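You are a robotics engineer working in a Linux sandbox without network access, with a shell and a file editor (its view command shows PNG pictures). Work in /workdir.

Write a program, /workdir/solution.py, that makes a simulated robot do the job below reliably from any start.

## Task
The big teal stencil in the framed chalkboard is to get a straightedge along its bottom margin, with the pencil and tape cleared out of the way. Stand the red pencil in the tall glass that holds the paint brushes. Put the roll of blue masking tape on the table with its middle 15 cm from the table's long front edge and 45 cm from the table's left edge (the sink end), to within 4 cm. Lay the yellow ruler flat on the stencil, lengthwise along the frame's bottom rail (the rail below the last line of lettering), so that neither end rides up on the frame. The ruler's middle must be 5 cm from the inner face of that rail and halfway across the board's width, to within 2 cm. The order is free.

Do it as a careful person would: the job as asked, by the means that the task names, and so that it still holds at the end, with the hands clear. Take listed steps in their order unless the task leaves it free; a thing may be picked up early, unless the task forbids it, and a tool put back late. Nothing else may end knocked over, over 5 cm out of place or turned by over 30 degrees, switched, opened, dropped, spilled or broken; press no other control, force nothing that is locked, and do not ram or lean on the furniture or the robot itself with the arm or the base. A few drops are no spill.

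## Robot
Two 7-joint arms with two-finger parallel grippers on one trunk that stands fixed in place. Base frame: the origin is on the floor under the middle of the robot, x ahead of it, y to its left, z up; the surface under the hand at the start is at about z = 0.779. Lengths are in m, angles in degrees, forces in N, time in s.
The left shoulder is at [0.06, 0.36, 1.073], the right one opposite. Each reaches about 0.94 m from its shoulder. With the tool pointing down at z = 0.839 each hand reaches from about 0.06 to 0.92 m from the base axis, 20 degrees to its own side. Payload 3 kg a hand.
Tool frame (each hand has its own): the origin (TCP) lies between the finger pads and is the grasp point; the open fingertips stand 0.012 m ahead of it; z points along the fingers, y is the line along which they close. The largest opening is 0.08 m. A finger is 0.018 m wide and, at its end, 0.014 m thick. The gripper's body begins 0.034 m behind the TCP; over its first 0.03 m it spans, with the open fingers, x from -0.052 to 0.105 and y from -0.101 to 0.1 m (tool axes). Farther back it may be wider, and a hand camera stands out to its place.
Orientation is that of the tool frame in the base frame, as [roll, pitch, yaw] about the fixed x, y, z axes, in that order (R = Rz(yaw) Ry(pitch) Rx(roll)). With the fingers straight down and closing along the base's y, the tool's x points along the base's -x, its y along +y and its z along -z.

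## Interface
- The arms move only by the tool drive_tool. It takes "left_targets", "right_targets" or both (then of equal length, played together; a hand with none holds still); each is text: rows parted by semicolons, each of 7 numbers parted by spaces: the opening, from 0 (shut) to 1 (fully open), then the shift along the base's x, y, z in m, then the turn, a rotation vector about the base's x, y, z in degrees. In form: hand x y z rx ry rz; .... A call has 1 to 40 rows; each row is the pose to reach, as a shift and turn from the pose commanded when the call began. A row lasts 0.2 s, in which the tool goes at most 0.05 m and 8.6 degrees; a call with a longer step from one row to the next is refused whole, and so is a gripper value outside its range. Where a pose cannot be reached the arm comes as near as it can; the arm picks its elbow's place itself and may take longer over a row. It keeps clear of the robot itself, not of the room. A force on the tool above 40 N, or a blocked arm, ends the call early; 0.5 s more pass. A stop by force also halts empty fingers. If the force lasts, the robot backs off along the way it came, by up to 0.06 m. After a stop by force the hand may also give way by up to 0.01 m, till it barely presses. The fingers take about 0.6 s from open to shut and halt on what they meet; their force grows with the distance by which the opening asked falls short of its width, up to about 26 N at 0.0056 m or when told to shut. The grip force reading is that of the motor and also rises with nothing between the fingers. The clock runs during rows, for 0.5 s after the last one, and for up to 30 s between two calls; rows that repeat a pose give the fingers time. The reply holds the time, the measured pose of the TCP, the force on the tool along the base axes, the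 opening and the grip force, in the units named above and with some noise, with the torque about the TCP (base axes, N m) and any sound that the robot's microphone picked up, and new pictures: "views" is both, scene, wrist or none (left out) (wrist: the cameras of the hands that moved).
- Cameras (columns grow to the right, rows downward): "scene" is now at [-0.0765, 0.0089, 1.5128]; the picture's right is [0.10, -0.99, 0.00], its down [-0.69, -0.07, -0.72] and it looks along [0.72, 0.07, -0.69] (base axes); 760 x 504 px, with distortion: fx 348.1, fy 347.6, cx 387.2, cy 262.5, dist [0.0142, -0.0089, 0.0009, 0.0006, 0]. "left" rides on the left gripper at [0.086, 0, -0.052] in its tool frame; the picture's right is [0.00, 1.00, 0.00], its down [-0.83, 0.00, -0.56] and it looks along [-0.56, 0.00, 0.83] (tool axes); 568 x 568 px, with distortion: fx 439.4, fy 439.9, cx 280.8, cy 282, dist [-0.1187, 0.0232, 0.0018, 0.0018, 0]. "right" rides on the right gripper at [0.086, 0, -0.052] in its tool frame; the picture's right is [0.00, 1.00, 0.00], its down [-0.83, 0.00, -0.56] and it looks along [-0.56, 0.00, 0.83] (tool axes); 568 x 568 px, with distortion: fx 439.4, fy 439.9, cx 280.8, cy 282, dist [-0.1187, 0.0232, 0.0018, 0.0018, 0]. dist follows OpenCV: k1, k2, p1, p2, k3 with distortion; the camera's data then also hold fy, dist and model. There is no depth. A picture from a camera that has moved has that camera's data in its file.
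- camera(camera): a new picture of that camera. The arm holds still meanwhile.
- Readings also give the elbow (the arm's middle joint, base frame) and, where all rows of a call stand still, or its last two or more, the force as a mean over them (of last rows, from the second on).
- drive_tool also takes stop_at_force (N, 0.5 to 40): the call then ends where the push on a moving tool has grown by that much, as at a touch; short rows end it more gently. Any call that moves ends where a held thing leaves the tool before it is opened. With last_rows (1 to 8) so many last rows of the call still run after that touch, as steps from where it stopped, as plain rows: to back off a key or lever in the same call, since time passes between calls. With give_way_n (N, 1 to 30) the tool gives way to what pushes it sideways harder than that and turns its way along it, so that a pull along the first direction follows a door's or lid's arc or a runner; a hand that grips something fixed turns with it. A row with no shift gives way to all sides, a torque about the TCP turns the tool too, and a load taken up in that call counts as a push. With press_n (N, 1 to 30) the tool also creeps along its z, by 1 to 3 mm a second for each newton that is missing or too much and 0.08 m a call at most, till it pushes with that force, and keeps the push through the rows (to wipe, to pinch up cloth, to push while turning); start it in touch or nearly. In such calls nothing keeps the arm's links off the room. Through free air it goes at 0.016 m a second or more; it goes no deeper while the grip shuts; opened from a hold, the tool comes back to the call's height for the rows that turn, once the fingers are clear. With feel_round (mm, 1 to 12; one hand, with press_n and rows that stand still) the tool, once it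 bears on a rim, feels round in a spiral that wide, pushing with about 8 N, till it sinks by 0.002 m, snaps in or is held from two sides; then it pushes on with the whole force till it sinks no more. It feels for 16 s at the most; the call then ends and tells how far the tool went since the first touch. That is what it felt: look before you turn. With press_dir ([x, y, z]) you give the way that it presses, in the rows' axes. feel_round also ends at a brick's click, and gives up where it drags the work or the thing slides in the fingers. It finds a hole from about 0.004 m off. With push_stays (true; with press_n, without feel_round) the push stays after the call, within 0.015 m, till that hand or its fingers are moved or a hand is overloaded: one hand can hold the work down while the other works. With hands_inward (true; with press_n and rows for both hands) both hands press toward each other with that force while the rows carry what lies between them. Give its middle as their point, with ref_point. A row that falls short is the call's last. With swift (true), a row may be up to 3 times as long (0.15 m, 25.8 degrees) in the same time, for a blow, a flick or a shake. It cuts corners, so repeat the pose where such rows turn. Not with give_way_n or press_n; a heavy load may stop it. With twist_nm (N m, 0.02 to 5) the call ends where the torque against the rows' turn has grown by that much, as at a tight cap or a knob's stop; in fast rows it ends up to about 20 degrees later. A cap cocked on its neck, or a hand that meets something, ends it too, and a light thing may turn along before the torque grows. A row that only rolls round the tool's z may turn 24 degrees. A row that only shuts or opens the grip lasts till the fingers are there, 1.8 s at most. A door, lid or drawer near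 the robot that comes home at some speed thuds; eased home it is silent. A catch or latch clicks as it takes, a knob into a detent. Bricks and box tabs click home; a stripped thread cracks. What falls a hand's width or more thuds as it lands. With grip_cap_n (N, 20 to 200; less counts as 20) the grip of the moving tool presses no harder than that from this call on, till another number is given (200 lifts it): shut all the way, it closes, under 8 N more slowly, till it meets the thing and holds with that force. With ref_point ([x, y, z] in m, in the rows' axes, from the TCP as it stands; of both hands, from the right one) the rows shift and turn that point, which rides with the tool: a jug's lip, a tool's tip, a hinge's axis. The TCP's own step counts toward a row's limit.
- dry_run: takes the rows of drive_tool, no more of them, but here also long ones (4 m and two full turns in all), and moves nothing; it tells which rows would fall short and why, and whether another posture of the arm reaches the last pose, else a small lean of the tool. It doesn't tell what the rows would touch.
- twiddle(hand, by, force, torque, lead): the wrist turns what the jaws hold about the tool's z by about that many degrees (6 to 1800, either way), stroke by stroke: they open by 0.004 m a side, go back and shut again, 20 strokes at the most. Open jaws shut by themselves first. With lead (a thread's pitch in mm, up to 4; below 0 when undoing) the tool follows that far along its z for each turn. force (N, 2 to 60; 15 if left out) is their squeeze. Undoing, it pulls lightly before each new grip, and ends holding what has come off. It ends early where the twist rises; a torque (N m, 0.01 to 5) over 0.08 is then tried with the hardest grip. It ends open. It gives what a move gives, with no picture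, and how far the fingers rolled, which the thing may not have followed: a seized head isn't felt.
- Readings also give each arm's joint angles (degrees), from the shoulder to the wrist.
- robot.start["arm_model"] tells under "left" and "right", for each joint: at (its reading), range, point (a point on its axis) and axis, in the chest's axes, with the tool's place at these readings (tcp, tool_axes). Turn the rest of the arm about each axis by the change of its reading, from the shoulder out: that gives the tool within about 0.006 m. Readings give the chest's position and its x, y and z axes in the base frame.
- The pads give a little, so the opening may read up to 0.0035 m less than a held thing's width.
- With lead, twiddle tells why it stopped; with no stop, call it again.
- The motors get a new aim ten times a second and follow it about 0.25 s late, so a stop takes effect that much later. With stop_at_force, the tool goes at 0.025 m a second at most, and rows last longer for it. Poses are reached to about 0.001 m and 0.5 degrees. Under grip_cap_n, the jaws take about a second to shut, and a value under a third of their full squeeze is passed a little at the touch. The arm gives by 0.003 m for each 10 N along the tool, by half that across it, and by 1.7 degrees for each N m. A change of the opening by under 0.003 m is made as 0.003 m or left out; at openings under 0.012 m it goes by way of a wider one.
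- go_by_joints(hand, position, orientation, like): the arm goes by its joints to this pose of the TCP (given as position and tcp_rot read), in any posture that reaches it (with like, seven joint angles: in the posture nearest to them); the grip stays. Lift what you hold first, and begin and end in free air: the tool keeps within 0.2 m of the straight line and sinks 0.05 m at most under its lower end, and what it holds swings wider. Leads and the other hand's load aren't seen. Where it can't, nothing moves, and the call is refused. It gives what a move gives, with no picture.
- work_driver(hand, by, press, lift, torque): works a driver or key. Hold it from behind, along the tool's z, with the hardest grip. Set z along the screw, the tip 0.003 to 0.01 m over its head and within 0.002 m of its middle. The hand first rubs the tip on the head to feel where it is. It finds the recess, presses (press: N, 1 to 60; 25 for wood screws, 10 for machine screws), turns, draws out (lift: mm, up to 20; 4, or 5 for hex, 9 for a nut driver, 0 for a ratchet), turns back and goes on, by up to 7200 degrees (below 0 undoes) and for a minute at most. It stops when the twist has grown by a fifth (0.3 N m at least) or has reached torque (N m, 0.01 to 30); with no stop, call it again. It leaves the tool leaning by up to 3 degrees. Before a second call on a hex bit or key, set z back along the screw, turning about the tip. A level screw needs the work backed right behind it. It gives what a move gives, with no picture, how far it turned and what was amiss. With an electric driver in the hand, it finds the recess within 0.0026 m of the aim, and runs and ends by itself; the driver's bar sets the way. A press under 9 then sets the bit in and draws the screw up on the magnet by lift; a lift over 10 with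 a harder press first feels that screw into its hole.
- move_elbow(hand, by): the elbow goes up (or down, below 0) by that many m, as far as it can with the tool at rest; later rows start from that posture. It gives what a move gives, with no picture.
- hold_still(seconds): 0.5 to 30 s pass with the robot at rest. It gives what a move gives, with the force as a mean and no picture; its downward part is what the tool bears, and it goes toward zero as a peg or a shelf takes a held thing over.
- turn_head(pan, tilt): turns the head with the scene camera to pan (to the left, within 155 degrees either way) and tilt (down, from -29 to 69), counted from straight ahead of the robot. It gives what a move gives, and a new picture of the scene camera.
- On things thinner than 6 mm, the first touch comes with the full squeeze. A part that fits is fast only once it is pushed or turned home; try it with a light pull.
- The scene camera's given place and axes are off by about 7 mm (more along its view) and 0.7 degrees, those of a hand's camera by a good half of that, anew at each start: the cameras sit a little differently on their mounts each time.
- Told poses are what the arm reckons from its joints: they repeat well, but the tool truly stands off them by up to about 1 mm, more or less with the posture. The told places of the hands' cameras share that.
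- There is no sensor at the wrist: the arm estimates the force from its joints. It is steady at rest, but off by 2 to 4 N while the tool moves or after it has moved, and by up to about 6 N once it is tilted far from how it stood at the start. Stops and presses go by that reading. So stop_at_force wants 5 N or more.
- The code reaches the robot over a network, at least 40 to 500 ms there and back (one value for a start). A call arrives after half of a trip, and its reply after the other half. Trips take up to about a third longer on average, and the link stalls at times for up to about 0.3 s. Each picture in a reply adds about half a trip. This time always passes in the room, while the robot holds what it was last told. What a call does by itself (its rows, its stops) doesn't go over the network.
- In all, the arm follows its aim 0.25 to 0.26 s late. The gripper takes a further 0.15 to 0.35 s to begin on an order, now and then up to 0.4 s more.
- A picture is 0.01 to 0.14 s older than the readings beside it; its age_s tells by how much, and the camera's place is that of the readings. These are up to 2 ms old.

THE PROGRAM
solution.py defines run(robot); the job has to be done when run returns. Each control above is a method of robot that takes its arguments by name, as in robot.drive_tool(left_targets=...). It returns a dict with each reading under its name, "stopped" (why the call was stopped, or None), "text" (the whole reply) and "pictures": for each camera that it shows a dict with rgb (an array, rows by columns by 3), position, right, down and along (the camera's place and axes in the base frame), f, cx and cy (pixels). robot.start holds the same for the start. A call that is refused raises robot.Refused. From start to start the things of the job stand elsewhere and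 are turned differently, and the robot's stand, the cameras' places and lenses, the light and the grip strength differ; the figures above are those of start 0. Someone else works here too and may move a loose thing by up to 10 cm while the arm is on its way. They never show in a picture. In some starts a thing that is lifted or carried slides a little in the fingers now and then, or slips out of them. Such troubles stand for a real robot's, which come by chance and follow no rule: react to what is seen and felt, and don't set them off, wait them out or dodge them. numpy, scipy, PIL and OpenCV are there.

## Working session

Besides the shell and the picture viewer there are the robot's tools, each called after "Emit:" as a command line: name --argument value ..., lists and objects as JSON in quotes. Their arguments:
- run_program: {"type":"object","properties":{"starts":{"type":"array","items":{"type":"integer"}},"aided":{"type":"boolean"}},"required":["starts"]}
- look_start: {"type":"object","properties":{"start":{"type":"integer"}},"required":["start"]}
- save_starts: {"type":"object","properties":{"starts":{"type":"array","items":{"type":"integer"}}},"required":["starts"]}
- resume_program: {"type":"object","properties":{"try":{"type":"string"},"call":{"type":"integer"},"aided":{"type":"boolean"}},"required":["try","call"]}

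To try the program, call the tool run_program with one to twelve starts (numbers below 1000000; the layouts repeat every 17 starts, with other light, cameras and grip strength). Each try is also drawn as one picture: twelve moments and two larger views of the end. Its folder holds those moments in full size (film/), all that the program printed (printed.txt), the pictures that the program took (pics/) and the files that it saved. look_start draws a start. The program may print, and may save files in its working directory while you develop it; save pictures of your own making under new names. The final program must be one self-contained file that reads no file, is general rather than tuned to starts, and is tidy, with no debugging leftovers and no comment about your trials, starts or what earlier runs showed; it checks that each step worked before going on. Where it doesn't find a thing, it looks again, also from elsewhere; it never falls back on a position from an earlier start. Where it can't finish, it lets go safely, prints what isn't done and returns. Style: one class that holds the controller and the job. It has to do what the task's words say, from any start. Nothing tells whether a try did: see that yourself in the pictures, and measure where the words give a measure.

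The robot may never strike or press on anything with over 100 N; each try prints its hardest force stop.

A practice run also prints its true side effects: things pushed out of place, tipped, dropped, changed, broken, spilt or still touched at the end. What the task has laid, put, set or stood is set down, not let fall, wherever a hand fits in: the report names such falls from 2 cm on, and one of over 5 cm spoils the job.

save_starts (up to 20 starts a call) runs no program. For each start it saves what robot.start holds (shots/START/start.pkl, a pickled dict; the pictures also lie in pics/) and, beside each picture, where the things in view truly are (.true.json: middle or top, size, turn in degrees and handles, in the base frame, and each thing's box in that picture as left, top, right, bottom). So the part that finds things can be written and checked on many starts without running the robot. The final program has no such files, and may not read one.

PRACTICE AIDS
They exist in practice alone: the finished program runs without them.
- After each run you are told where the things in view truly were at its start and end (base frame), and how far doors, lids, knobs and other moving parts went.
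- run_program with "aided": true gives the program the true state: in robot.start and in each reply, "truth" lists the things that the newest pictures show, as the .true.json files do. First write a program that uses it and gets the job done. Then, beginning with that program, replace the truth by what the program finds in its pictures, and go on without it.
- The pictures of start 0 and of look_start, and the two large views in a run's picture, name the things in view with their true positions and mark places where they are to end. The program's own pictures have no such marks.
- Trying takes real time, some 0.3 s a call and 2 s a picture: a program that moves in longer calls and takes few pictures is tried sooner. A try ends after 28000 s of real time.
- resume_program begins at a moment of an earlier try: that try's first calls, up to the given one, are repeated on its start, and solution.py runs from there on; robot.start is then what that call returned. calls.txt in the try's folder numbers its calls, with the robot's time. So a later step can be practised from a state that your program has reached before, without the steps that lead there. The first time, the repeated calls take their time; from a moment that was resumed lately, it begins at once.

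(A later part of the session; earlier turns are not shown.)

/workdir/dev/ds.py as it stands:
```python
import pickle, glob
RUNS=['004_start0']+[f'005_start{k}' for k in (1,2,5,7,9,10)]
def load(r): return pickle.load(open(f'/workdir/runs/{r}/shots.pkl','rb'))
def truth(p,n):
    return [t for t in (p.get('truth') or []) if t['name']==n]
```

```bash
cd /workdir; sed -n '471,1000p' dev/job.py
```

```text
            ridge = cv2.blur(tint, (breadth | 1, 1)) - beside
            shown = cv2.erode(np.uint8(shown), np.ones((1, breadth + 3))) > 0
            vote = (np.clip(ridge / (0.14 if ruler else 0.2), 0, 1) + np.clip(ridge, 0, 1) - 0.4) * shown
            score = cv2.blur(np.float32(vote), (1, span), borderType=cv2.BORDER_CONSTANT)
            score -= 0.05 * np.linalg.norm(points - spot[:2], axis=2)
            found.append((score.max(), np.r_[points[self.peak(score)], angle]))
        return max(found, key=lambda pair: pair[0])

    def see_pencil_ends(self, picture, paint):
        """The pencil's middle, headed from the eraser to the tip, from the order of colours along it."""
        found = []
        for turn in (0, 180):
            place = self.offset(paint, 0, 0, turn)
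            rgb, shown = self.sample(picture, self.grid(place, 0.12, 0.002, 0.001), self.face("pencil", paint))
            red, shown = self.tint(rgb, "red").mean(1), shown.all(1)
            for shift in np.arange(-0.025, 0.025, 0.001):
                run = np.linspace(-0.12, 0.12, len(red)) - shift + self.PENCIL_LENGTH / 2
                bounds = [run < end for end in (0, self.ERASER_END, self.FERRULE_END, self.PAINT_END)]
                expected = np.select(bounds, [0, 0.6, 0, 1], 0) * np.percentile(red * shown, 88)
                found.append((np.sum((red - expected) ** 2 * shown), self.offset(place, shift, 0)))
        return min(found, key=lambda pair: pair[0])[1]

    def see(self, picture, thing, spot, reach):
        """How surely a thing shows near a spot (1 is sure enough), and its place."""
        if thing in ("tape", "glass"):
            return (self.see_tape if thing == "tape" else self.see_rim)(picture, spot, reach)
        spot = self.see_bar(picture, thing, spot, reach, np.arange(-180, 0, 4))[1]
        score, place = self.see_bar(picture, thing, spot, 0.03, spot[2] + np.arange(-4, 4.5, 0.5))
        return (score / 0.45, place) if thing == "ruler" else (score / 0.72, self.see_pencil_ends(picture, place))

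    def see_close(self, picture, thing, place):
        """The same for a thing right under the fingers. Only a part of it shows, and what lies beyond them may glare."""
        if thing == "tape":
            sure, seen = self.see_tape(picture, place, 0.03)
            return sure / 0.7, seen
        picture["clear"][round(picture["cy"] + 0.26 * picture["fy"]):] = 0
        score, seen = self.see_bar(picture, thing, place, 0.03, [place[2]])
        return score / 0.1, np.r_[(self.see_pencil_ends(picture, seen) if thing == "pencil" else seen)[:2], place[2]]

    def see_free_side(self, picture, glass):
        """The side of the glass that is farthest from the brushes, in a picture from above."""
        angles = np.arange(0, 360, 3)
        points = glass[:2] + np.arange(0.017, 0.0285, 0.001)[:, None, None] * self.heading(angles)
        colour = np.log(self.sample(picture, points, self.RIM_Z)[0] + 15)
        odd = np.linalg.norm(colour - ndimage.median_filter(colour, (1, 21, 1), mode="wrap"), axis=2)
        return angles[ndimage.gaussian_filter1d(np.minimum(odd, 0.4).mean(0) ** 2, 15, mode="wrap").argmin()]

    def see_eraser(self, picture, glass):
        """Whether the pencil's pink eraser stands over the glass, in a picture from above."""
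        points = self.grid(glass, 0.06, 0.06, 0.001)
        rgb = self.sample(picture, points, self.RIM_Z)[0]
        radius = np.linalg.norm(points - glass[:2], axis=2)
        r, g, b = np.moveaxis(rgb / np.percentile(rgb[radius > 0.034], 60, axis=0), -1, 0)
        pink = cv2.erode((np.minimum(r, b) - g) * (g > 0.5), cv2.getStructuringElement(cv2.MORPH_ELLIPSE, (5, 5)))
        return pink[radius < 0.055].max() > 0.03

    # ---------------------------------------------------------------- finding

    def calibrate(self, hand, stencil):
        """Find how a hand's camera sits on its mount: from every side, the lettering must fall on the same spots."""
        self.mount.pop(hand, None)
        views = [self.look(hand, self.offset(stencil, -0.1, across * self.SIDE[hand]), self.STENCIL_Z, yaw)
                 for across, yaw in ((0.14, 20), (-0.03, 0), (0.05, -70))]
        features = []
        for picture in filter(None, views):
            marks, looks = cv2.SIFT_create().detectAndCompute(picture["rgb"][..., 1].copy(), picture["clear"])
            lens = np.array([[picture["f"], 0, picture["cx"]], [0, picture["fy"], picture["cy"]], [0, 0, 1]])
            rays = cv2.undistortPoints(cv2.KeyPoint_convert(marks), lens, np.array(picture["dist"], float))[:, 0]
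            features.append((picture, np.c_[rays, np.ones(len(rays))], looks))

        def land(picture, rays, mount):
            picture = self.remount(picture, mount)
            origin, rays = picture["position"], rays @ picture["axes"]
            return origin[:2] + rays[:, :2] * (self.STENCIL_Z - origin[2]) / rays[:, 2:]

        pairs = []
        for (one, rays_one, looks_one), (two, rays_two, looks_two) in itertools.combinations(features, 2):
            matches = cv2.BFMatcher(crossCheck=True).match(looks_one, looks_two)
            rays_one, rays_two = rays_one[[m.queryIdx for m in matches]], rays_two[[m.trainIdx for m in matches]]
            a, b = land(one, rays_one, np.zeros(6)), land(two, rays_two, np.zeros(6))
            good = (np.linalg.norm(a - b, axis=1) < 0.03) & (np.abs(self.relative(stencil, a)) < [0.12, 0.2]).all(1)
            pairs.append((one, rays_one[good], two, rays_two[good]))
        if sum(len(pair[1]) for pair in pairs) < 40:
            raise RuntimeError(f"the {hand} camera shows too little of the lettering")

        def gaps(mount):
            return np.concatenate([land(one, a, mount) - land(two, b, mount) for one, a, two, b in pairs]) / 0.001

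        mount = np.zeros(6)
        for spread in (10, 5, 3, 2, 1, 0.7, 0.7):
            trust = 1 / (1 + np.sum(gaps(mount) ** 2, axis=1, keepdims=True) / spread ** 2)
            mount = least_squares(lambda m: np.r_[(gaps(m) * trust).ravel(), m / 0.003], mount, x_scale=0.005).x
        if np.mean(np.linalg.norm(gaps(mount), axis=1) < 1.5) < 0.4:
            raise RuntimeError(f"the {hand} camera's views of the lettering do not agree")
        self.mount[hand] = mount

    def find_frame(self):
        stencil = next((seen for seen in map(self.see_stencil, self.overviews()) if seen is not None), None)
        if stencil is None:
            raise RuntimeError("the stencil was not found")
        for hand in ("right", "left"):
            self.calibrate(hand, stencil)
        for along, across in ((-0.08, 0), (-0.12, 0.03), (-0.04, -0.03)):
            picture = self.look("left", self.offset(stencil, along, across), self.STENCIL_Z, 0, self.CLEAR_Z + 0.07)
            seen = picture and self.see_frame(picture, stencil)
            if seen:
                self.frame, self.half_width = seen
                self.place.update(tape=stencil, pencil=stencil)
                return
        raise RuntimeError("the frame's rails were not found")

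    def find_corner(self):
        for spot in np.array([(x, y) for x in (0.35, 0.25, 0.5) for y in (0.62, 0.45, 0.78)]):
            picture = self.look("left", spot, self.TABLE_Z, 0, self.CLEAR_Z + 0.07)
            self.corner = picture and self.see_corner(picture, spot)
            if self.corner is not None:
                return
        raise RuntimeError("the table's front left corner was not found")

    def leads(self, thing):
        """Spots to look for a thing at: where it was last, what the head makes out, then all over the table."""
        last = self.place.get(thing)
        if last is not None:
            yield last
        spots = [self.offset(self.corner, x, -y) for x in (0.08, 0.28, 0.48, 0.68) for y in np.arange(0.15, 1.5, 0.22)]
        picture = next(self.overviews())
        guesses = [self.see_brushes(picture, spot, 0.11) if thing == "glass" else self.see(picture, thing, spot, 0.11)
                   for spot in spots]
        guesses.sort(key=lambda pair: -pair[0])
        yield from (place for sure, place in guesses[:5] if sure > 0.4)
        yield from sorted(spots, key=lambda spot: self.apart(spot, guesses[0][1] if last is None else last))

    def locate(self, thing):
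        """Find a thing with a hand's camera right above it. Gives its place and that picture."""
        searched = []
        for spot in self.leads(thing):
            if any(self.apart(spot, other) < 0.08 for other in searched):
                continue
            searched.append(spot)
            for _ in range(5):
                picture = self.look(self.hands_for(thing, spot)[0], spot, self.face(thing, spot))
                sure, place = self.see(picture, thing, spot, 0.25) if picture else (0, None)
                if sure < 1 or thing == "pencil" and self.apart(place, self.place["glass"]) < 0.03:
                    break
                if self.apart(place, spot) < 0.015:
                    self.place[thing] = place
                    return place, picture
                spot = place
        raise LookupError(f"the {thing} was not found")

    # ---------------------------------------------------------------- taking and setting down

    def grips(self, thing, place):
        """The ways to take a thing, the best first. One that leans is taken where it is lowest, a ring where it is upright."""
        leans = self.leans(thing, place)
        if thing == "tape":
            grips = [np.r_[side * self.TAPE_WALL_RADIUS * self.heading(yaw + 90), yaw]
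                     for yaw in sorted(range(-150, 181, 30), key=abs) for side in (-1, 1)]
            level = self.rail_gap(place[:2]) + 0.005
            return sorted(grips, key=lambda grip: leans and abs(self.rail_gap(self.offset(place, *grip)[:2]) - level) // 0.015)
        shifts = (0, -0.03, 0.03, -0.06, 0.06) + ((-0.09, 0.09, -0.12, 0.12) if thing == "ruler" else ())
        if leans:
            points = self.outline(thing, place).reshape(-1, 2)
            gaps = self.rail_gap(points)
            prop = np.sign(self.relative(place, points[gaps < max(gaps.min(), 0) + 0.002].mean(0))[0])
            shifts = sorted((shift for shift in shifts if shift * prop <= 0), key=abs, reverse=True)
        return [np.array([shift, 0, yaw]) for shift in shifts for yaw in (0, 180)]

    def glass_gap(self, thing, place, grip):
        """The room between the glass and a hand that points down, and between the glass and the thing it holds."""
        glass = self.place["glass"][:2]
        hand = self.box_gap(self.relative(self.offset(place, *grip), glass), (-0.115, -0.105), (0.07, 0.105))
        return hand - self.BRUSH_RADIUS, self.gap(thing, place, glass) - self.BRUSH_RADIUS

    def has_room(self, thing, place, grip):
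        """Whether the open fingers fit between the rails and the tape there."""
        fingers = self.grid(self.offset(place, *grip), 0.01, self.OPENING[thing] / 2 + self.FINGER_DEPTH, 0.001)
        clear_of_tape = thing == "tape" or self.gap("tape", self.place["tape"], fingers).min() > 0
        return clear_of_tape and self.rail_gap(fingers).min() > 0.001

    def choose_hand(self, thing, grips, *places):
        """The first hand and grip that keep clear of the glass at all the places and reach them; None if none do."""
        grips = [grip for grip in grips if all(self.glass_gap(thing, place, grip)[0] > 0.005 for place in places)]
        for grip, hand in itertools.product(grips, self.hands_for(thing, places[0])):
            way = [self.pose_at(hand, self.offset(place, *grip), self.TABLE_Z + self.FINGERTIP) for place in places]
            if self.stays_bent(hand, *way):
                self.use(hand)
                if self.can_reach(hand, self.at_height(way[0], self.CLEAR_Z), *way):
                    return hand, grip
        return None

    def approach(self, hand, spot, opening, height):
        """Come down from above to hover over a spot. Gives the pose at which the fingertips would touch there."""
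        pose = self.pose_at(hand, spot, self.surface(spot) + self.FINGERTIP)
        self.opening[hand] = opening
        for z in (self.CLEAR_Z, pose[2] + height):
            self.move(hand, self.at_height(pose, z))
        return pose

    def take(self, hand, thing, place, grip, lift_to=CARRY_Z):
        """Take a thing, if a close look shows it still where it was, and lift it."""
        leans = self.leans(thing, place)
        pose = self.approach(hand, self.offset(place, *grip), self.OPENING[thing], 0.09 if leans else 0.05)
        if not leans:
            sure, seen = self.see_close(self.shoot(hand), thing, place)
            if sure < 1 or self.apart(seen, place) > 0.008:
                raise RuntimeError(f"the {thing} has moved")
            pose[:2] += seen[:2] - place[:2]

        floor = pose[2]
        touch = self.lower(hand, self.at_height(pose, floor + 0.006), floor + (0.004 if thing == "tape" else -0.006))
        self.laid.discard(thing)
        self.misses[thing] += 1
        if touch is not None and touch > floor + 0.012 and not leans:
            raise RuntimeError(f"something is in the way of the fingers at the {thing}")
        self.set_fingers(hand, self.HELD_WIDTH[thing][0] - 0.003)
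        if not self.holds(hand, thing):
            self.let_go(hand, thing)
            raise RuntimeError(f"the fingers missed the {thing}")
        self.held, self.taken_from = (hand, thing), self.pose[hand]
        self.misses[thing] = self.opening[hand] = 0
        self.move_up(hand, self.pose[hand][2] + lift_to - floor, step=0.025)

    def carry(self, hand, thing, place, goal, grip):
        """Carry a thing squarely across the bottom rail and clear of the corners, round the glass or else over it."""
        least = min(0.02, *self.glass_gap(thing, place, grip), *self.glass_gap(thing, goal, grip)) - 0.002
        inner = max(place, goal, key=lambda end: self.inset(end[:2]))
        lane = np.clip(inner[1], *(self.frame[1] + np.array([-1, 1]) * (self.half_width - 0.11)))
        z = self.pose[hand][2]
        routes = [[place, np.r_[place[0], y, goal[2]], np.r_[goal[0], y, goal[2]], goal]
                  for y in lane + np.array([0, 0.06, -0.06, 0.12, -0.12, 0.2, -0.2])]
        if (self.inset(place[:2]) > 0) == (self.inset(goal[:2]) > 0):
            routes.insert(0, [place, goal])
        for corners in routes:
            between = np.concatenate([np.linspace(a, b, 30) for a, b in zip(corners, corners[1:])])
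            way = [self.pose_at(hand, self.offset(corner, *grip), z) for corner in corners[1:]]
            if all(min(self.glass_gap(thing, at, grip)) > least for at in between) and self.can_reach(hand, *way):
                return self.move(hand, *way)
        self.rise(hand)
        self.move(hand, self.at_height(way[-1], self.CLEAR_Z))
        self.move_up(hand, z)

    def set_down(self):
        """Lower the held thing till it rests, let it go and rise."""
        hand, thing = self.held
        pose = self.pose[hand]
        floor = self.surface(pose) + self.FINGERTIP
        self.lower(hand, self.at_height(pose, floor + 0.008), floor - 0.006)
        self.let_go(hand, thing)
        self.move_up(hand, self.CARRY_Z, step=0.025)

    def draw_clear(self, thing, place):
        """With the shut fingertips on a thing, draw it away from the rail that keeps the fingers from getting round it."""
        away = max(self.frame[2] + np.arange(0, 360, 90), key=lambda way: self.rail_gap(place[:2] + 0.07 * self.heading(way)))
        gap = self.rail_gap(place[:2] + 0.03 * self.heading(away)) - 0.03
        start, end = (place + np.r_[max(0, clear - gap) * self.heading(away), 0] for clear in (0.012, 0.075))
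        choice = self.choose_hand(thing, [np.array([0, 0, away - place[2] + turn]) for turn in (0, 180)], start, end)
        if not choice or gap > 0.06:
            raise RuntimeError(f"there is no way to take hold of the {thing}")
        hand, grip = choice
        pose = self.approach(hand, self.offset(start, *grip), 0, 0.07)
        self.laid.discard(thing)
        touch = self.lower(hand, self.at_height(pose, pose[2] + 0.009), pose[2] - 0.003)
        if touch is not None and touch > pose[2] + 0.002:
            self.move(hand, np.r_[end[:2], touch, pose[3:]], step=0.006, press=True)
        self.move_up(hand, self.CARRY_Z + 0.02, step=0.025)

    def transfer(self, thing, place, goal):
        """Bring a thing to a goal. It counts as laid only if it lay flat when taken and stayed in the fingers."""
        grips = [grip for grip in self.grips(thing, place) if all(self.has_room(thing, end, grip) for end in (place, goal))]
        choice = self.choose_hand(thing, grips[self.misses[thing]:], place, goal)
        if not choice:
            self.misses[thing] = 0
            return self.draw_clear(thing, place)
        hand, grip = choice
        near = np.linalg.norm(self.outline(thing, place) - self.outline(thing, goal), axis=-1).max() < 0.06
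        flat = not self.leans(thing, place)
        self.take(hand, thing, place, grip, self.surface(place) + 0.052 if near and flat else self.CARRY_Z)
        self.carry(hand, thing, place, goal, grip)
        self.place[thing] = goal
        self.set_down()
        if flat:
            self.laid.add(thing)

    def clear_hands(self):
        """Put what is still held back where it was taken, and bring both hands to rest."""
        for _ in range(3):
            try:
                if self.held:
                    hand, thing = self.held
                    self.rise(hand)
                    self.move(hand, *(self.at_height(self.taken_from, z) for z in (self.CLEAR_Z, self.CARRY_Z)))
                    self.place[thing] = np.r_[self.taken_from[:2], 0]
                    self.set_down()
                for hand in sorted(self.SIDE, key=lambda hand: self.pose[hand][2]):
                    self.park(hand)
                return
            except self.setbacks:
                continue

    # ---------------------------------------------------------------- the pencil and the glass

    def glass_way(self, hand, glass, free, yaw):
        """The poses to look into the glass from, to hang the pencil over its free side, and to stand it on its floor."""
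        spot = self.offset(np.r_[glass[:2] + 0.013 * self.heading(free), yaw], 0.009, 0)
        view = self.view_pose(hand, np.r_[glass[:2], yaw], self.RIM_Z, self.CLEAR_Z + 0.04, 30)
        over = np.r_[spot[:2], self.OVER_BRUSHES_Z, view[3], 90]
        return view, over, self.at_height(over, self.FLOOR_Z + self.PENCIL_LENGTH / 2 - self.FERRULE_GRIP[0])

    def choose_side(self, hand, glass, free):
        """The side from which a level hand reaches the glass, as near to the free side as can be."""
        for turn in sorted(range(-80, 81, 8), key=abs):
            view, over, standing = self.glass_way(hand, glass, free, free + turn)
            upright = np.r_[view[:4], 0]
            if self.can_reach(hand, upright, view, over, standing):
                return free + turn
        raise RuntimeError("the hand cannot reach the free side of the glass")

    def insert_pencil(self, hand, glass, free):
        """With the pencil held by its ferrule: check the glass again, turn the hand level and stand the pencil in."""
        self.rise(hand)
        for _ in range(3):
            yaw = self.choose_side(hand, glass, free)
            view = self.glass_way(hand, glass, free, yaw)[0]
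            self.move(hand, np.r_[view[:4], 0], view)
            picture = self.shoot(hand)
            sure, seen = self.see(picture, "glass", glass, 0.15)
            if sure < 1:
                raise RuntimeError("the glass is not where it was")
            moved, glass = self.apart(seen, glass), seen
            self.place["glass"] = glass
            if moved < 0.008:
                break
        else:
            raise RuntimeError("the glass keeps moving")

        view, over, standing = self.glass_way(hand, glass, free, yaw)
        self.move(hand, over, self.at_height(over, self.CLEAR_Z))
        try:
            touch = self.lower(hand, self.at_height(standing, standing[2] + 0.012), self.RIM_Z + 0.011)
            if touch is None or touch > standing[2] + 0.018:
                raise RuntimeError("the pencil did not come down on the floor of the glass")
            self.held, self.place["pencil"] = None, glass
            self.set_fingers(hand, 0.016)
        finally:
            self.move_up(hand, self.CLEAR_Z, step=0.02)
            self.move(hand, over, np.r_[view[:4], 0])

    # ---------------------------------------------------------------- the job

    def do_tape(self):
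        """Tell whether the tape has been laid at its goal; if not, bring it there, or aside while the ruler is in the way."""
        place, _ = self.locate("tape")
        goal = np.r_[self.offset(self.corner, self.TAPE_FROM_FRONT, -self.TAPE_FROM_LEFT)[:2], 0]
        if self.apart(place, goal) < self.TAPE_WITHIN and "tape" in self.laid:
            return True
        while self.gap("ruler", self.place["ruler"], goal[:2]) < self.TAPE_RADIUS + 0.01:
            goal = goal + [0, 0.02, 0]
        if self.apart(place, goal) < self.TAPE_WITHIN and "tape" in self.laid:
            raise LookupError("the ruler lies where the tape is to go")
        self.transfer("tape", place, goal)
        return False

    def do_pencil(self):
        """Tell whether the pencil stands in the glass; if not, stand it there, or first lay it where it can be taken."""
        glass, picture = self.locate("glass")
        if self.apart(self.place["pencil"], glass) < 0.15 and self.see_eraser(picture, glass):
            self.place["pencil"] = glass
            return True
        free = self.see_free_side(picture, glass)
        place, _ = self.locate("pencil")
        handy = self.has_room("pencil", place, self.FERRULE_GRIP) and not self.leans("pencil", place)
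        choice = handy and self.misses["pencil"] < 2 and self.choose_hand("pencil", [self.FERRULE_GRIP], place)
        if choice and choice[0] == self.hands_for("glass", glass)[0]:
            self.take(choice[0], "pencil", place, self.FERRULE_GRIP)
            self.insert_pencil(choice[0], glass, free)
        else:
            self.transfer("pencil", place, self.offset(self.frame, 0.09, -0.12, -60))
        return False

    def do_ruler(self):
        """Tell whether the ruler has been laid along the rail as asked; if not, lay it there."""
        place, _ = self.locate("ruler")
        goal = self.offset(self.frame, self.RULER_FROM_RAIL, 0, -90)
        skew = self.wrap(place[2] - goal[2], 180)
        if self.apart(place, goal) < self.RULER_WITHIN and abs(skew) < self.RULER_SKEW and "ruler" in self.laid:
            return True
        for other in ("tape", "pencil"):
            if self.inset(self.place[other][:2]) > 0 and self.gap(other, self.place[other], self.outline("ruler", goal)).min() < 0.005:
                raise LookupError(f"the {other} lies where the ruler is to go")
        place[2] = goal[2] + skew
        self.transfer("ruler", place, self.offset(goal, 0, self.FINGER_ROOM))
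        return False

    def survey(self):
        if self.frame is None:
            self.find_frame()
        if self.corner is None:
            self.find_corner()
        for thing in ("ruler", "glass"):
            self.locate(thing)
        return True

    def repeat(self, step):
        """Repeat a step till it finds itself done. Gives why it is not done (or None) and the number of repeats."""
        why = None
        for repeats in range(12):
            try:
                if step():
                    return None, repeats
                why = "it did not end where it should"
            except LookupError as missing:
                return str(missing), repeats
            except self.setbacks as setback:
                why = str(setback)
                self.clear_hands()
        return why, repeats

    def run(self):
        steps = {"the tape is not in its place": self.do_tape,
                 "the pencil does not stand in the glass": self.do_pencil,
                 "the ruler does not lie along the rail": self.do_ruler}
        undone = dict.fromkeys(steps, self.repeat(self.survey)[0])
        if not any(undone.values()):
            for _ in range(3):
                results = {name: self.repeat(step) for name, step in steps.items()}
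                undone = {name: why for name, (why, _) in results.items()}
                if not any(repeats for _, repeats in results.values()):
                    break
        self.clear_hands()
        for name, why in undone.items():
            if why:
                print(f"Not done: {name}, as {why}.")


def run(robot):
    Job(robot).run()
```

```bash
cd /workdir; cat dev/hook.py; cat dev/build.sh; cat dev/sum.sh; cat dev/cl.sh; ls; ls dev; ls tries 2>/dev/null | tail -30
```

```text
# ======== development hook (logging only) ========
import pickle as _pk, time as _tm
_LOG = open('log.txt', 'w')
np.set_printoptions(precision=4, suppress=True, linewidth=250)
def _log(*a): print(*a, file=_LOG, flush=True)
_NAME = {'tape': 'masking tape', 'glass': 'tall glass', 'pencil': 'pencil', 'ruler': 'ruler'}
_DROPS = {}; _SEED = 0; _SPREAD = dict(tape=.05, pencil=.035, ruler=.04)
class _Proxy:
    def __init__(s, r):
        s.r = r; s.start = r.start; s.Refused = r.Refused; s.truth = {}; s.n = 0; s.job = None; s.seen = set(); s.t = 0; s.npic = 0; s.last_held = {}
        s.note(r.start); s.rng = np.random.default_rng(int(abs(r.start['left_position'][0] + r.start['right_position'][1]) * 1e7) + _SEED)
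    def note(s, rep):
        s.t = rep.get('time_s', s.t)
        T = rep.get('truth') or []
        held = s.job and s.job.held and _NAME[s.job.held[1]]
        if held: s.last_held[held] = s.t
        for t in T:
            n = t['name']
            if n in s.truth and n in (*_NAME.values(), 'screen transfer') and n != held and np.linalg.norm(np.subtract(t['centre'], s.truth[n]['centre'])) > .004:
                _log('   MOVED' if s.t - s.last_held.get(n, -99) > 6 else '   now', n, s.truth[n]['centre'], '->', t['centre'], t.get('yaw'), t.get('tilt'), 't', s.t)
            s.truth[n] = t
        s.seen = {t['name'] for t in T}
    def maybe_drop(s, f, kw):
        "test of the recovery: let go of the thing as it passes the bottom rail"
        j = s.job
        if not j.held or not _DROPS.get(j.held[1]): return f(**kw)
        hand, thing = j.held; rows = [np.array(r.split(), float) for r in kw[hand + '_targets'].split(';')]
        c = np.array(s.truth[_NAME[thing]]['centre']); u = j.frame[0] - .0075 + s.rng.uniform(-1, 1) * _SPREAD[thing]
        xs = np.array([c[0]] + [c[0] + r[1] for r in rows])
        up = thing == 'pencil' and rows[-1][3] > .15 and s.rng.random() < .4
        if not up and ((xs[0] - u) * (xs[-1] - u) > 0 or abs(xs[-1] - xs[0]) < .05): return f(**kw)
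        k = int(s.rng.integers(2, len(rows))) if up else int(np.argmax((xs - u) * (xs[0] - u) <= 0)); _DROPS[thing] -= 1
        rows = [r.copy() for r in (rows + [rows[-1]] * 3)[:k + 2]]
        if not up and s.rng.random() < .5:
            prev = rows[k - 2] if k > 1 else rows[0] * 0
            stop = prev + (rows[k - 1] - prev) * (u - xs[k - 1]) / (xs[k] - xs[k - 1]); stop[0] = 0
            rows = rows[:k - 1] + [stop.copy() for _ in range(4)]; k += 1
        for r in rows[k - 1:]: r[0] = j.OPENING[thing] / .08
        f(**{hand + '_targets': ';'.join(' '.join(f'{v:.5f}' for v in r) for r in rows)}); s.n += 2
        s.r.drive_tool(**{hand + '_targets': f'{j.OPENING[thing] / .08} 0 0 .04 0 0 0'})
        rep = s.r.drive_tool(**{hand + '_targets': '0 0 0 0 0 0 0;0 0 0 0 0 0 0'}); s.note(rep); t = s.truth[_NAME[thing]]
        _log('DROP', thing, f'at {u - j.frame[0]:.3f} -> inward {t["centre"][0] - j.frame[0]:.3f} across {t["centre"][1] - j.frame[1]:.3f} z', t['centre'][2], t['yaw'], t['tilt'], '#', s.n)
        return rep
    def __getattr__(s, name):
        f = getattr(s.r, name)
        def call(**kw):
            s.n += 1
            try: rep = s.maybe_drop(f, kw) if name == 'drive_tool' else f(**kw)
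            except s.Refused as e:
                _log('REFUSED', name, e); raise
            s.note(rep)
            if name == 'drive_tool':
                h = 'left' if 'left_targets' in kw else 'right'; x = ''
                if s.job.held and _NAME[s.job.held[1]] in s.seen:
                    t = s.truth[_NAME[s.job.held[1]]]; R = Rotation.from_euler('xyz', rep[h + '_tcp_rot'], degrees=True).as_matrix()
                    x = f"rel {R.T @ (np.array(t['centre']) - rep[h + '_position'])} {t['yaw']} {t['tilt']}"
                snd = [rep[k] for k in rep if 'sound' in k]
                _log(f"#{s.n} {rep['time_s']:.1f}", h[0], np.array(rep[h + '_position']), (rep['stopped'] or '').replace('the force on the tool changed by as much as was asked', 'TOUCH')[:80], 'F', rep[h + '_contact_force'], 'w', rep[h + '_grip_width'], np.round(rep[h + '_joint angles']).astype(int), x, *snd)
            if name == 'dry_run' and 'fall short' in rep['text']: _log('   dry:', rep['text'][:160].replace('\n', ' '))
            if name == 'go_by_joints': _log(f'#{s.n} JOINTS', kw['hand'], rep[kw['hand'] + '_position'], rep[kw['hand'] + '_tcp_rot'], np.round(rep[kw['hand'] + '_joint angles']).astype(int), rep['stopped'])
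            if name == 'camera':
                s.npic += 1; _log(f'#{s.n} picture', s.npic, kw['camera'])
            return rep
        return call
def _trace(name, show):
    f = getattr(Job, name)
    def g(self, *a, **k):
        t0 = _tm.time()
        try: out = f(self, *a, **k)
        except Exception as e:
            if name.startswith('do_') or name == 'survey': _log('SETBACK', name, repr(e), 't', self.robot.t)
            raise
        txt = show(self, out, *a)
        if txt is not None: _log('>>', name, txt)
        return out
    setattr(Job, name, g)
def _see(j, out, pic, thing, spot, reach):
    if reach == .11: return None
    t = j.robot.truth.get(_NAME[thing]); e = ''
    if t: e = f"err {np.round((out[1][:2] - t['centre'][:2]) * 1000, 1)} ang {t['yaw']}"
    return f'{thing} reach {reach} sure {out[0]:.2f} {out[1]} {e}'
for _n, _s in dict(see=_see, see_close=lambda j, o, p, t, s: _see(j, o, p, t, s, 0), see_frame=lambda j, o, *a: str(o), see_corner=lambda j, o, *a: str(o), see_stencil=lambda j, o, *a: str(o), see_free_side=lambda j, o, *a: o, see_eraser=lambda j, o, *a: o,
                   calibrate=lambda j, o, h, *a: f'{h} {j.mount[h] * 1000}', choose_hand=lambda j, o, *a: str(o), draw_clear=lambda j, o, t, p: t, choose_side=lambda j, o, h, g, f: f'{o} free {f} off {o - f}', lower=lambda j, o, *a: str(o),
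                   do_tape=lambda j, o: o, do_pencil=lambda j, o: o, do_ruler=lambda j, o: o, survey=lambda j, o: o).items(): _trace(_n, _s)
def run(robot):
    p = _Proxy(robot); j = Job(p); p.job = j; t0 = _tm.time()
    j.run()
    _pk.dump(dict(mount=j.mount, frame=j.frame, half=j.half_width, corner=j.corner, place=j.place, truth=p.truth), open('end.pkl', 'wb'))
    _log('END', p.t, 'real', round(_tm.time() - t0), 'pictures', p.npic)
#!/bin/bash
# build.sh "dict(tape=1)" seed
cd /workdir; cat dev/job.py dev/hook.py | sed "s/^_DROPS = {}; _SEED = 0/_DROPS = ${1:-dict()}; _SEED = ${2:-0}/" > solution.py; python -c "import solution" && rm -f log.txt && echo built
#!/bin/bash
for f in /workdir/runs/$1_*/log.txt; do echo "== $(basename $(dirname $f)) $(tail -1 $f | cut -c1-60)"; grep 'DROP\|draw_clear\|SETBACK\|MOVED\|REFUSED' $f | cut -c1-170 | head -${2:-12}; done
#!/bin/bash
# cl.sh run from to : compact log without the travel at height
grep -v 'dry:' /workdir/runs/$1/log.txt | awk -v a=$2 -v b=$3 '/^#/{n=substr($1,2)+0} n>=a&&n<=b' | sed 's/; the commanded pose[^F]*//; s/stopped in row/row/; s/(\(left\|right\) hand)//; s/\[ *-\?[0-9]\+ \+-\?[0-9]\+ \+-\?[0-9]\+ \+-\?[0-9]\+ \+-\?[0-9]\+ \+-\?[0-9]\+ \+-\?[0-9]\+\]//' | grep -v 'see glass\|see_free\|picture\|>> lower\|1\.[01][0-9]* *\]  F [^r]*$' | cut -c1-150
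dev
pics
runs
shots
solution.py
start0
a.png
aided.py
b.png
base.py
build.sh
cam.py
cl.sh
ds.py
elb.py
hook.py
job.py
job_v1.py
job_v2.py
job_v3.py
kin.py
lg.sh
lib.py
lst.py
m0.png
m12.png
m16.png
m4.png
m8.png
mont.py
off.py
reach.py
see.py
sum.sh
t1.py
t2.py
t3.py
t4.py
t5.py
t_close.py
t_ease.py
t_er.py
t_er2.py
t_head.py
t_head2.py
t_j4.py
t_ring.py
t_sc.py
t_slide.py
t_v.py
tab.py
tv.py
```

```bash
cd /workdir; grep -n "ease" dev/job_v3.py | head; sed -n '/def ease/,/^    def [a-z_]*(self/p' dev/job_v3.py | head -30; cat dev/off.py; cat dev/t_sc.py; cat dev/t_er.py; ls runs | tail -40; ls runs/015_start8
```

```text
203:    def ease_off(self, hand, by):
659:            self.ease_off(hand, 0.0008)
666:            self.ease_off(hand, 0.002)
696:        self.ease_off(hand, 0.002)
    def ease_off(self, hand, by):
        """Come just clear of what the hand has touched, so that moving fingers do not scrape it."""
        touch = self.pose[hand][2]
        for _ in range(3):
            self.move_up(hand, touch + by)
            if self.pose[hand][2] >= touch + by / 2:
                return
            by *= 1.3

    def set_fingers(self, hand, opening):
"offline helpers"
from ds import *; from job import *
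import json
np.set_printoptions(precision=3,suppress=True,linewidth=220)
class R:
    Refused=ValueError
def mk():
    r=R(); r.start=pickle.load(open('/workdir/shots/0/start.pkl','rb')); return Job(r)
def prep(J,p,cam='scene',op=.08):
    J.state=dict(J.state); J.state[cam+'_grip_width']=op
    return J.shoot(cam,{'pictures':{cam:p}})
def loadpic(f):
    p=json.load(open(f.replace('.png','.json'))); p['rgb']=cv2.imread(f)[:,:,::-1].copy(); return p
import re,glob,sys,numpy as np
for thing in ('pencil','ruler','tape','glass'):
  for fn in ('see','see_close'):
    T=[];F=[]
    for f in sorted(glob.glob('/workdir/runs/%s_*/log.txt'%sys.argv[1])):
        for l in open(f):
            m=re.match(r'>> %s %s reach \S+ sure (\S+) .* err \[([^\]]*)\]'%(fn,thing),l)
            if m:
                e=np.hypot(*map(float,m.group(2).split())); (T if e<25 else F).append((float(m.group(1)),f.split('/')[3]))
    T.sort();F.sort(reverse=True)
    print(fn,thing,'true',len(T),T[:6],'\n    false',len(F),F[:4])
from off import *; from lst import *
import re,glob,os
J=mk(); import inspect
src=inspect.getsource(Job.see_eraser).replace('> 0.075',''); import textwrap; exec(textwrap.dedent(src)); 
for d in sorted(glob.glob('/workdir/runs/00[89]_*')):
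    run=os.path.basename(d); J.mount=pickle.load(open(d+'/end.pkl','rb'))['mount'] if os.path.exists(d+'/end.pkl') else {}
    P=handpics(run); out=[]; ins=False
    for l in open(d+'/log.txt'):
        m=re.match(r'#\d+ picture (\d+) (\w+)',l)
        if m: n,cam=int(m[1]),m[2]
        if l.startswith('>> lower 0.94'): ins=True
        m=re.match(r'>> see glass reach 0.25 sure ([\d.]+) \[(.*?)\]',l)
        if m and n<=len(P) and n<60 and float(m[1])>1:
            out.append(('+' if ins else '-')+'%.3f'%see_eraser(J,prep(J,loadpic(P[n-1]),cam),np.array(m[2].split(),float)))
    print(run,*out[:30])
008_start0
009_start0
009_start1
009_start5
009_start7
010_start1
010_start11
010_start12
010_start13
010_start14
010_start15
010_start16
010_start3
010_start4
010_start6
010_start8
010_start9
011_start0
011_start10
011_start12
011_start14
011_start2
011_start4
011_start6
011_start8
012_start0
013_start6
014_start6
015_start0
015_start10
015_start12
015_start13
015_start14
015_start15
015_start16
015_start2
015_start4
015_start6
015_start8
015_start9
calls.txt
end.pkl
film
film.png
log.txt
pics
printed.txt
solution.py
```

```bash
cd /workdir; dev/sum.sh 015 14
```

```text
== 015_start0 END 319.1 real 732 pictures 36
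DROP pencil at 0.000 -> inward -0.132 across -0.224 z 0.783 -47.0 108 # 96
SETBACK do_pencil RuntimeError('the pencil slipped out of the fingers') t 124.8
DROP ruler at -0.037 -> inward -0.055 across 0.002 z 0.781 -90.0 177 # 147
SETBACK do_ruler RuntimeError('the ruler slipped out of the fingers') t 214.3
   MOVED ruler [0.602, -0.051, 0.781] -> [0.567, -0.05, 0.78] -90.0 180 t 248.3
>> draw_clear ruler
== 015_start10 END 690.3 real 1593 pictures 91
   MOVED masking tape [0.75, 0.02, 0.801] -> [0.746, 0.02, 0.801] -94.0 0 t 89.5
DROP pencil at -0.027 -> inward 0.052 across -0.049 z 0.812 -36.0 88 # 106
SETBACK do_pencil RuntimeError('the pencil slipped out of the fingers') t 149.1
   MOVED screen transfer [0.803, -0.1, 0.789] -> [0.81, -0.094, 0.789] None None t 177.0
   MOVED screen transfer [0.81, -0.094, 0.789] -> [0.802, -0.094, 0.812] None None t 178.4
   MOVED screen transfer [0.802, -0.094, 0.812] -> [0.819, -0.171, 0.818] None None t 180.2
   MOVED screen transfer [0.819, -0.171, 0.818] -> [0.817, -0.162, 0.806] None None t 184.1
   MOVED screen transfer [0.813, -0.16, 0.806] -> [0.812, -0.145, 0.808] None None t 191.9
   MOVED pencil [0.74, -0.21, 0.813] -> [0.745, -0.207, 0.813] -58.0 70 t 213.4
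   MOVED tall glass [0.368, -0.315, 0.854] -> [0.372, -0.319, 0.856] -81.0 4 t 238.1
   MOVED tall glass [0.373, -0.321, 0.857] -> [0.368, -0.315, 0.854] -81.0 0 t 244.1
SETBACK do_pencil LookupError('the pencil was not found') t 400.9
DROP ruler at 0.023 -> inward 0.022 across 0.004 z 0.792 -91.0 5 # 280
SETBACK do_ruler RuntimeError('the ruler slipped out of the fingers') t 433.7
== 015_start12 END 265.2 real 752 pictures 37
DROP pencil at 0.012 -> inward -0.045 across -0.250 z 0.783 -79.0 8 # 97
SETBACK do_pencil RuntimeError('the pencil slipped out of the fingers') t 125.4
DROP ruler at 0.009 -> inward 0.031 across -0.000 z 0.79 -91.0 180 # 119
SETBACK do_ruler RuntimeError('the ruler slipped out of the fingers') t 160.0
   MOVED ruler [0.637, -0.051, 0.79] -> [0.682, -0.051, 0.79] -92.0 180 t 185.1
>> draw_clear ruler
SETBACK do_pencil RuntimeError('there is no way to take hold of the pencil') t 232.2
== 015_start13 END 493.6 real 976 pictures 87
DROP pencil at -0.009 -> inward 0.076 across -0.069 z 0.792 -71.0 20 # 100
SETBACK do_pencil RuntimeError('the pencil slipped out of the fingers') t 137.5
SETBACK do_pencil LookupError('the pencil was not found') t 307.9
SETBACK do_ruler LookupError('the pencil lies where the ruler is to go') t 314.2
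SETBACK do_pencil LookupError('the pencil was not found') t 482.2
SETBACK do_ruler LookupError('the pencil lies where the ruler is to go') t 489.0
== 015_start14 END 590.0 real 1149 pictures 103
DROP pencil at -0.008 -> inward -0.028 across -0.183 z 0.784 -90.0 18 # 97
SETBACK do_pencil RuntimeError('the pencil slipped out of the fingers') t 130.1
SETBACK do_pencil RuntimeError('there is no way to take hold of the pencil') t 152.7
SETBACK do_pencil RuntimeError('there is no way to take hold of the pencil') t 161.4
SETBACK do_pencil RuntimeError('there is no way to take hold of the pencil') t 171.9
SETBACK do_pencil RuntimeError('there is no way to take hold of the pencil') t 181.6
SETBACK do_pencil RuntimeError('there is no way to take hold of the pencil') t 189.5
SETBACK do_pencil RuntimeError('there is no way to take hold of the pencil') t 197.6
SETBACK do_pencil RuntimeError('there is no way to take hold of the pencil') t 205.5
SETBACK do_pencil RuntimeError('there is no way to take hold of the pencil') t 215.3
SETBACK do_pencil RuntimeError('there is no way to take hold of the pencil') t 225.1
SETBACK do_pencil RuntimeError('there is no way to take hold of the pencil') t 234.6
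SETBACK do_pencil RuntimeError('there is no way to take hold of the pencil') t 243.4
DROP ruler at 0.028 -> inward 0.052 across -0.002 z 0.79 -91.0 0 # 211
== 015_start15 END 366.8 real 947 pictures 45
SETBACK do_tape RuntimeError('the tape slipped out of the fingers') t 74.2
SETBACK do_tape RuntimeError('the tape slipped out of the fingers') t 98.1
DROP pencil at -0.020 -> inward 0.078 across -0.069 z 0.792 -70.0 4 # 126
SETBACK do_pencil RuntimeError('the pencil slipped out of the fingers') t 168.1
SETBACK do_pencil RuntimeError('the pencil slipped out of the fingers') t 193.3
SETBACK do_ruler RuntimeError('the ruler slipped out of the fingers') t 273.7
DROP ruler at -0.024 -> inward -0.084 across -0.002 z 0.78 -90.0 0 # 211
SETBACK do_ruler RuntimeError('the ruler slipped out of the fingers') t 304.4
== 015_start16 END 308.9 real 851 pictures 35
DROP pencil at 0.013 -> inward 0.077 across -0.069 z 0.792 -70.0 19 # 94
SETBACK do_pencil RuntimeError('the pencil slipped out of the fingers') t 122.7
DROP ruler at 0.023 -> inward 0.022 across 0.000 z 0.79 -90.0 0 # 152
SETBACK do_ruler RuntimeError('the ruler slipped out of the fingers') t 211.0
   MOVED ruler [0.628, -0.101, 0.79] -> [0.677, -0.101, 0.79] -91.0 0 t 240.4
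>> draw_clear ruler
== 015_start2 END 364.9 real 1055 pictures 40
DROP pencil at 0.021 -> inward 0.077 across -0.069 z 0.792 -70.0 5 # 95
SETBACK do_pencil RuntimeError('the pencil slipped out of the fingers') t 146.2
DROP ruler at -0.036 -> inward -0.012 across -0.001 z 0.826 -90.0 0 # 150
SETBACK do_ruler RuntimeError('the ruler slipped out of the fingers') t 247.3
   MOVED ruler [0.543, -0.052, 0.826] -> [0.557, -0.052, 0.807] -90.0 90 t 273.3
   MOVED ruler [0.556, -0.052, 0.806] -> [0.574, -0.053, 0.79] -90.0 180 t 278.7
>> draw_clear ruler
   MOVED ruler [0.574, -0.053, 0.79] -> [0.629, -0.053, 0.79] -90.0 180 t 300.7
>> draw_clear ruler
== 015_start4 END 348.1 real 849 pictures 33
DROP pencil at -0.000 -> inward 0.076 across -0.070 z 0.792 -70.0 9 # 95
SETBACK do_pencil RuntimeError('the pencil slipped out of the fingers') t 153.7
DROP ruler at 0.031 -> inward 0.061 across -0.003 z 0.79 -91.0 0 # 148
SETBACK do_ruler RuntimeError('the ruler slipped out of the fingers') t 260.9
== 015_start6 END 304.0 real 743 pictures 35
DROP pencil at -0.025 -> inward 0.075 across -0.070 z 0.792 -70.0 4 # 94
SETBACK do_pencil RuntimeError('the pencil slipped out of the fingers') t 125.0
DROP ruler at -0.037 -> inward -0.037 across -0.002 z 0.781 -90.0 0 # 144
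SETBACK do_ruler RuntimeError('the ruler slipped out of the fingers') t 213.6
   MOVED ruler [0.568, -0.052, 0.781] -> [0.517, -0.052, 0.78] -90.0 0 t 242.1
>> draw_clear ruler
== 015_start8 END 313.1 real 869 pictures 36
   MOVED masking tape [0.65, 0.07, 0.801] -> [0.65, 0.066, 0.801] -90.0 0 t 79.3
DROP pencil at -0.003 -> inward 0.076 across -0.066 z 0.792 -70.0 7 # 95
SETBACK do_pencil RuntimeError('the pencil slipped out of the fingers') t 132.8
   MOVED ruler [0.306, 0.054, 0.78] -> [0.261, 0.138, 0.78] -85.0 0 t 211.2
SETBACK do_ruler RuntimeError('the fingers missed the ruler') t 216.7
DROP ruler at 0.029 -> inward 0.050 across 0.003 z 0.79 -90.0 0 # 166
SETBACK do_ruler RuntimeError('the ruler slipped out of the fingers') t 253.8
== 015_start9 END 361.1 real 1186 pictures 41
SETBACK do_pencil RuntimeError('the pencil slipped out of the fingers') t 121.0
SETBACK do_pencil RuntimeError('the pencil slipped out of the fingers') t 154.1
DROP pencil at 0.020 -> inward 0.068 across -0.043 z 0.792 -68.0 13 # 133
SETBACK do_pencil RuntimeError('the pencil slipped out of the fingers') t 193.9
DROP ruler at 0.016 -> inward 0.051 across 0.001 z 0.79 -87.0 180 # 184
SETBACK do_ruler RuntimeError('the ruler slipped out of the fingers') t 287.2
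```

```bash
cd /workdir; cat dev/lst.py; cat dev/t_v.py; ls runs/015_start13/pics | head -8; grep -h "rel " runs/010_start{1,3,4}/log.txt | grep -v "w 0.00\|w 0.03" | cut -c1-200 | head -24; nproc
```

```text
import sys,glob,json,os
def handpics(run):
    fs=sorted(glob.glob(f'/workdir/runs/{run}/pics/*.png'),key=lambda f:int(os.path.basename(f).split('_')[0]))
    return [f for f in fs if 'scene' not in f and not os.path.basename(f).startswith('000')]
from off import *; from lst import *
import re
def pics(run,pat):
    P=handpics(run); out=[]
    for l in open(f'/workdir/runs/{run}/log.txt'):
        m=re.match(r'#\d+ picture (\d+) (\w+)',l)
        if m: n=int(m[1])
        if re.search(pat,l) and n<=len(P): out.append(P[n-1])
    return out
if __name__=='__main__':
    a=pics('015_start13','see pencil reach'); b=pics('015_start12','see_eraser True'); c=pics('015_start9','see glass reach 0.15')
    C=lambda f:cv2.resize(cv2.imread(f)[80:360,144:424],(568,568),interpolation=cv2.INTER_CUBIC)
    cv2.imwrite('a.png',np.hstack([C(a[3]),C(b[0]),cv2.imread(c[-1])]))
000_left.json
000_left.png
000_right.json
000_right.png
000_scene.json
000_scene.png
006_scene.json
006_scene.png
#60 76.9 l [0.6477 0.0223 0.8684]  F [-1.0, 0.3, -2.3] w 0.0189 [20 37 11 97 -9 47 35] rel [-0.0005  0.0477  0.0052] -88.0 0
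#62 80.2 l [0.3618 0.2518 0.8695]  F [0.4, 0.4, -0.5] w 0.0189 [ 12 -13  10 170   6  23  15] rel [-0.0001  0.0472  0.0054] -88.0 0
#63 83.6 l [0.3619 0.2516 0.8024]  F [0.5, 1.3, 0.4] w 0.0189 [ 10   5   9 169  -6   6  24] rel [0.0001 0.0464 0.0053] -88.0 1
#64 85.3 l [0.3621 0.2519 0.7971] stopped in row 5 (left hand): TOUCH; the commanded pose now lies on the row's li F [-1.0, -0.3, 0.0] w 0.0189 [ 11   6   6 168  -8   6  26] rel [0.0002 0.0471 0.0053]
#65 86.1 l [0.3617 0.2518 0.7987]  F [0.3, 0.6, -3.1] w 0.0189 [ 10   6   7 169  -8   6  25] rel [-0.0002  0.0472  0.0059] -88.0 0
#69 84.4 l [ 0.6992 -0.0278  0.8687]  F [-0.2, 0.0, -2.9] w 0.0185 [ 24  50  11  74 -10  57  36] rel [0.0002 0.0468 0.0045] -89.0 1
#71 87.8 l [0.4099 0.2006 0.8693]  F [0.5, -0.5, -2.0] w 0.0185 [ 12  -3  12 159   1  24  24] rel [-0.0002  0.0464  0.0045] -89.0 0
#72 91.2 l [0.4096 0.2005 0.8032]  F [-1.4, -0.3, -1.3] w 0.0185 [ 14  10   9 158  -8  12  30] rel [-0.0005  0.0465  0.004 ] -89.0 1
#73 93.2 l [0.4107 0.2001 0.7958] stopped in row 7 (left hand): TOUCH; the commanded pose now lies on the row's li F [-0.8, -0.3, -1.2] w 0.0185 [ 15  12   7 157 -10  11  32] rel [0.0006 0.0469 0.004 
#74 94.0 l [0.4103 0.2014 0.7975]  F [-1.2, -0.9, -1.3] w 0.0185 [ 14  12   9 158  -8  10  30] rel [0.0002 0.0466 0.0043] -89.0 1
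#142 194.1 l [ 0.4176 -0.1157  0.8692] stopped in row 3 (left hand): the held thing left the tool; the commanded pose i F [-1.4, -0.2, -1.7] w 0.0 [ 26  28  28 117 -20  40 -20] rel [ 0.0025 -0.0293  0
#67 96.4 l [ 0.6988 -0.0285  0.8694]  F [0.4, -1.0, -1.4] w 0.0187 [30 49  2 74 -2 57 32] rel [0.     0.0465 0.0052] -89.0 1
#69 100.4 l [0.4035 0.2003 0.869 ]  F [-0.7, -0.1, -1.5] w 0.0187 [ 23  -4   2 160   0  24  25] rel [0.0004 0.0467 0.0051] -89.0 0
#70 104.1 l [0.4039 0.1998 0.8029]  F [-1.5, 0.0, 1.0] w 0.0187 [ 23  10   1 159  -2  12  26] rel [-0.0003  0.0462  0.005 ] -89.0 0
#71 106.2 l [0.4043 0.2    0.7959] stopped in row 6 (left hand): TOUCH; the commanded pose now lies on the row's li F [-0.8, -1.1, 2.4] w 0.0187 [ 24  11   1 158  -2  10  27] rel [0.0001 0.046  0.0041
#72 107.3 l [0.4041 0.2003 0.7982]  F [0.4, -1.3, -0.2] w 0.0187 [ 22  11   2 159  -1  10  26] rel [-0.0001  0.0467  0.005 ] -89.0 1
2
```

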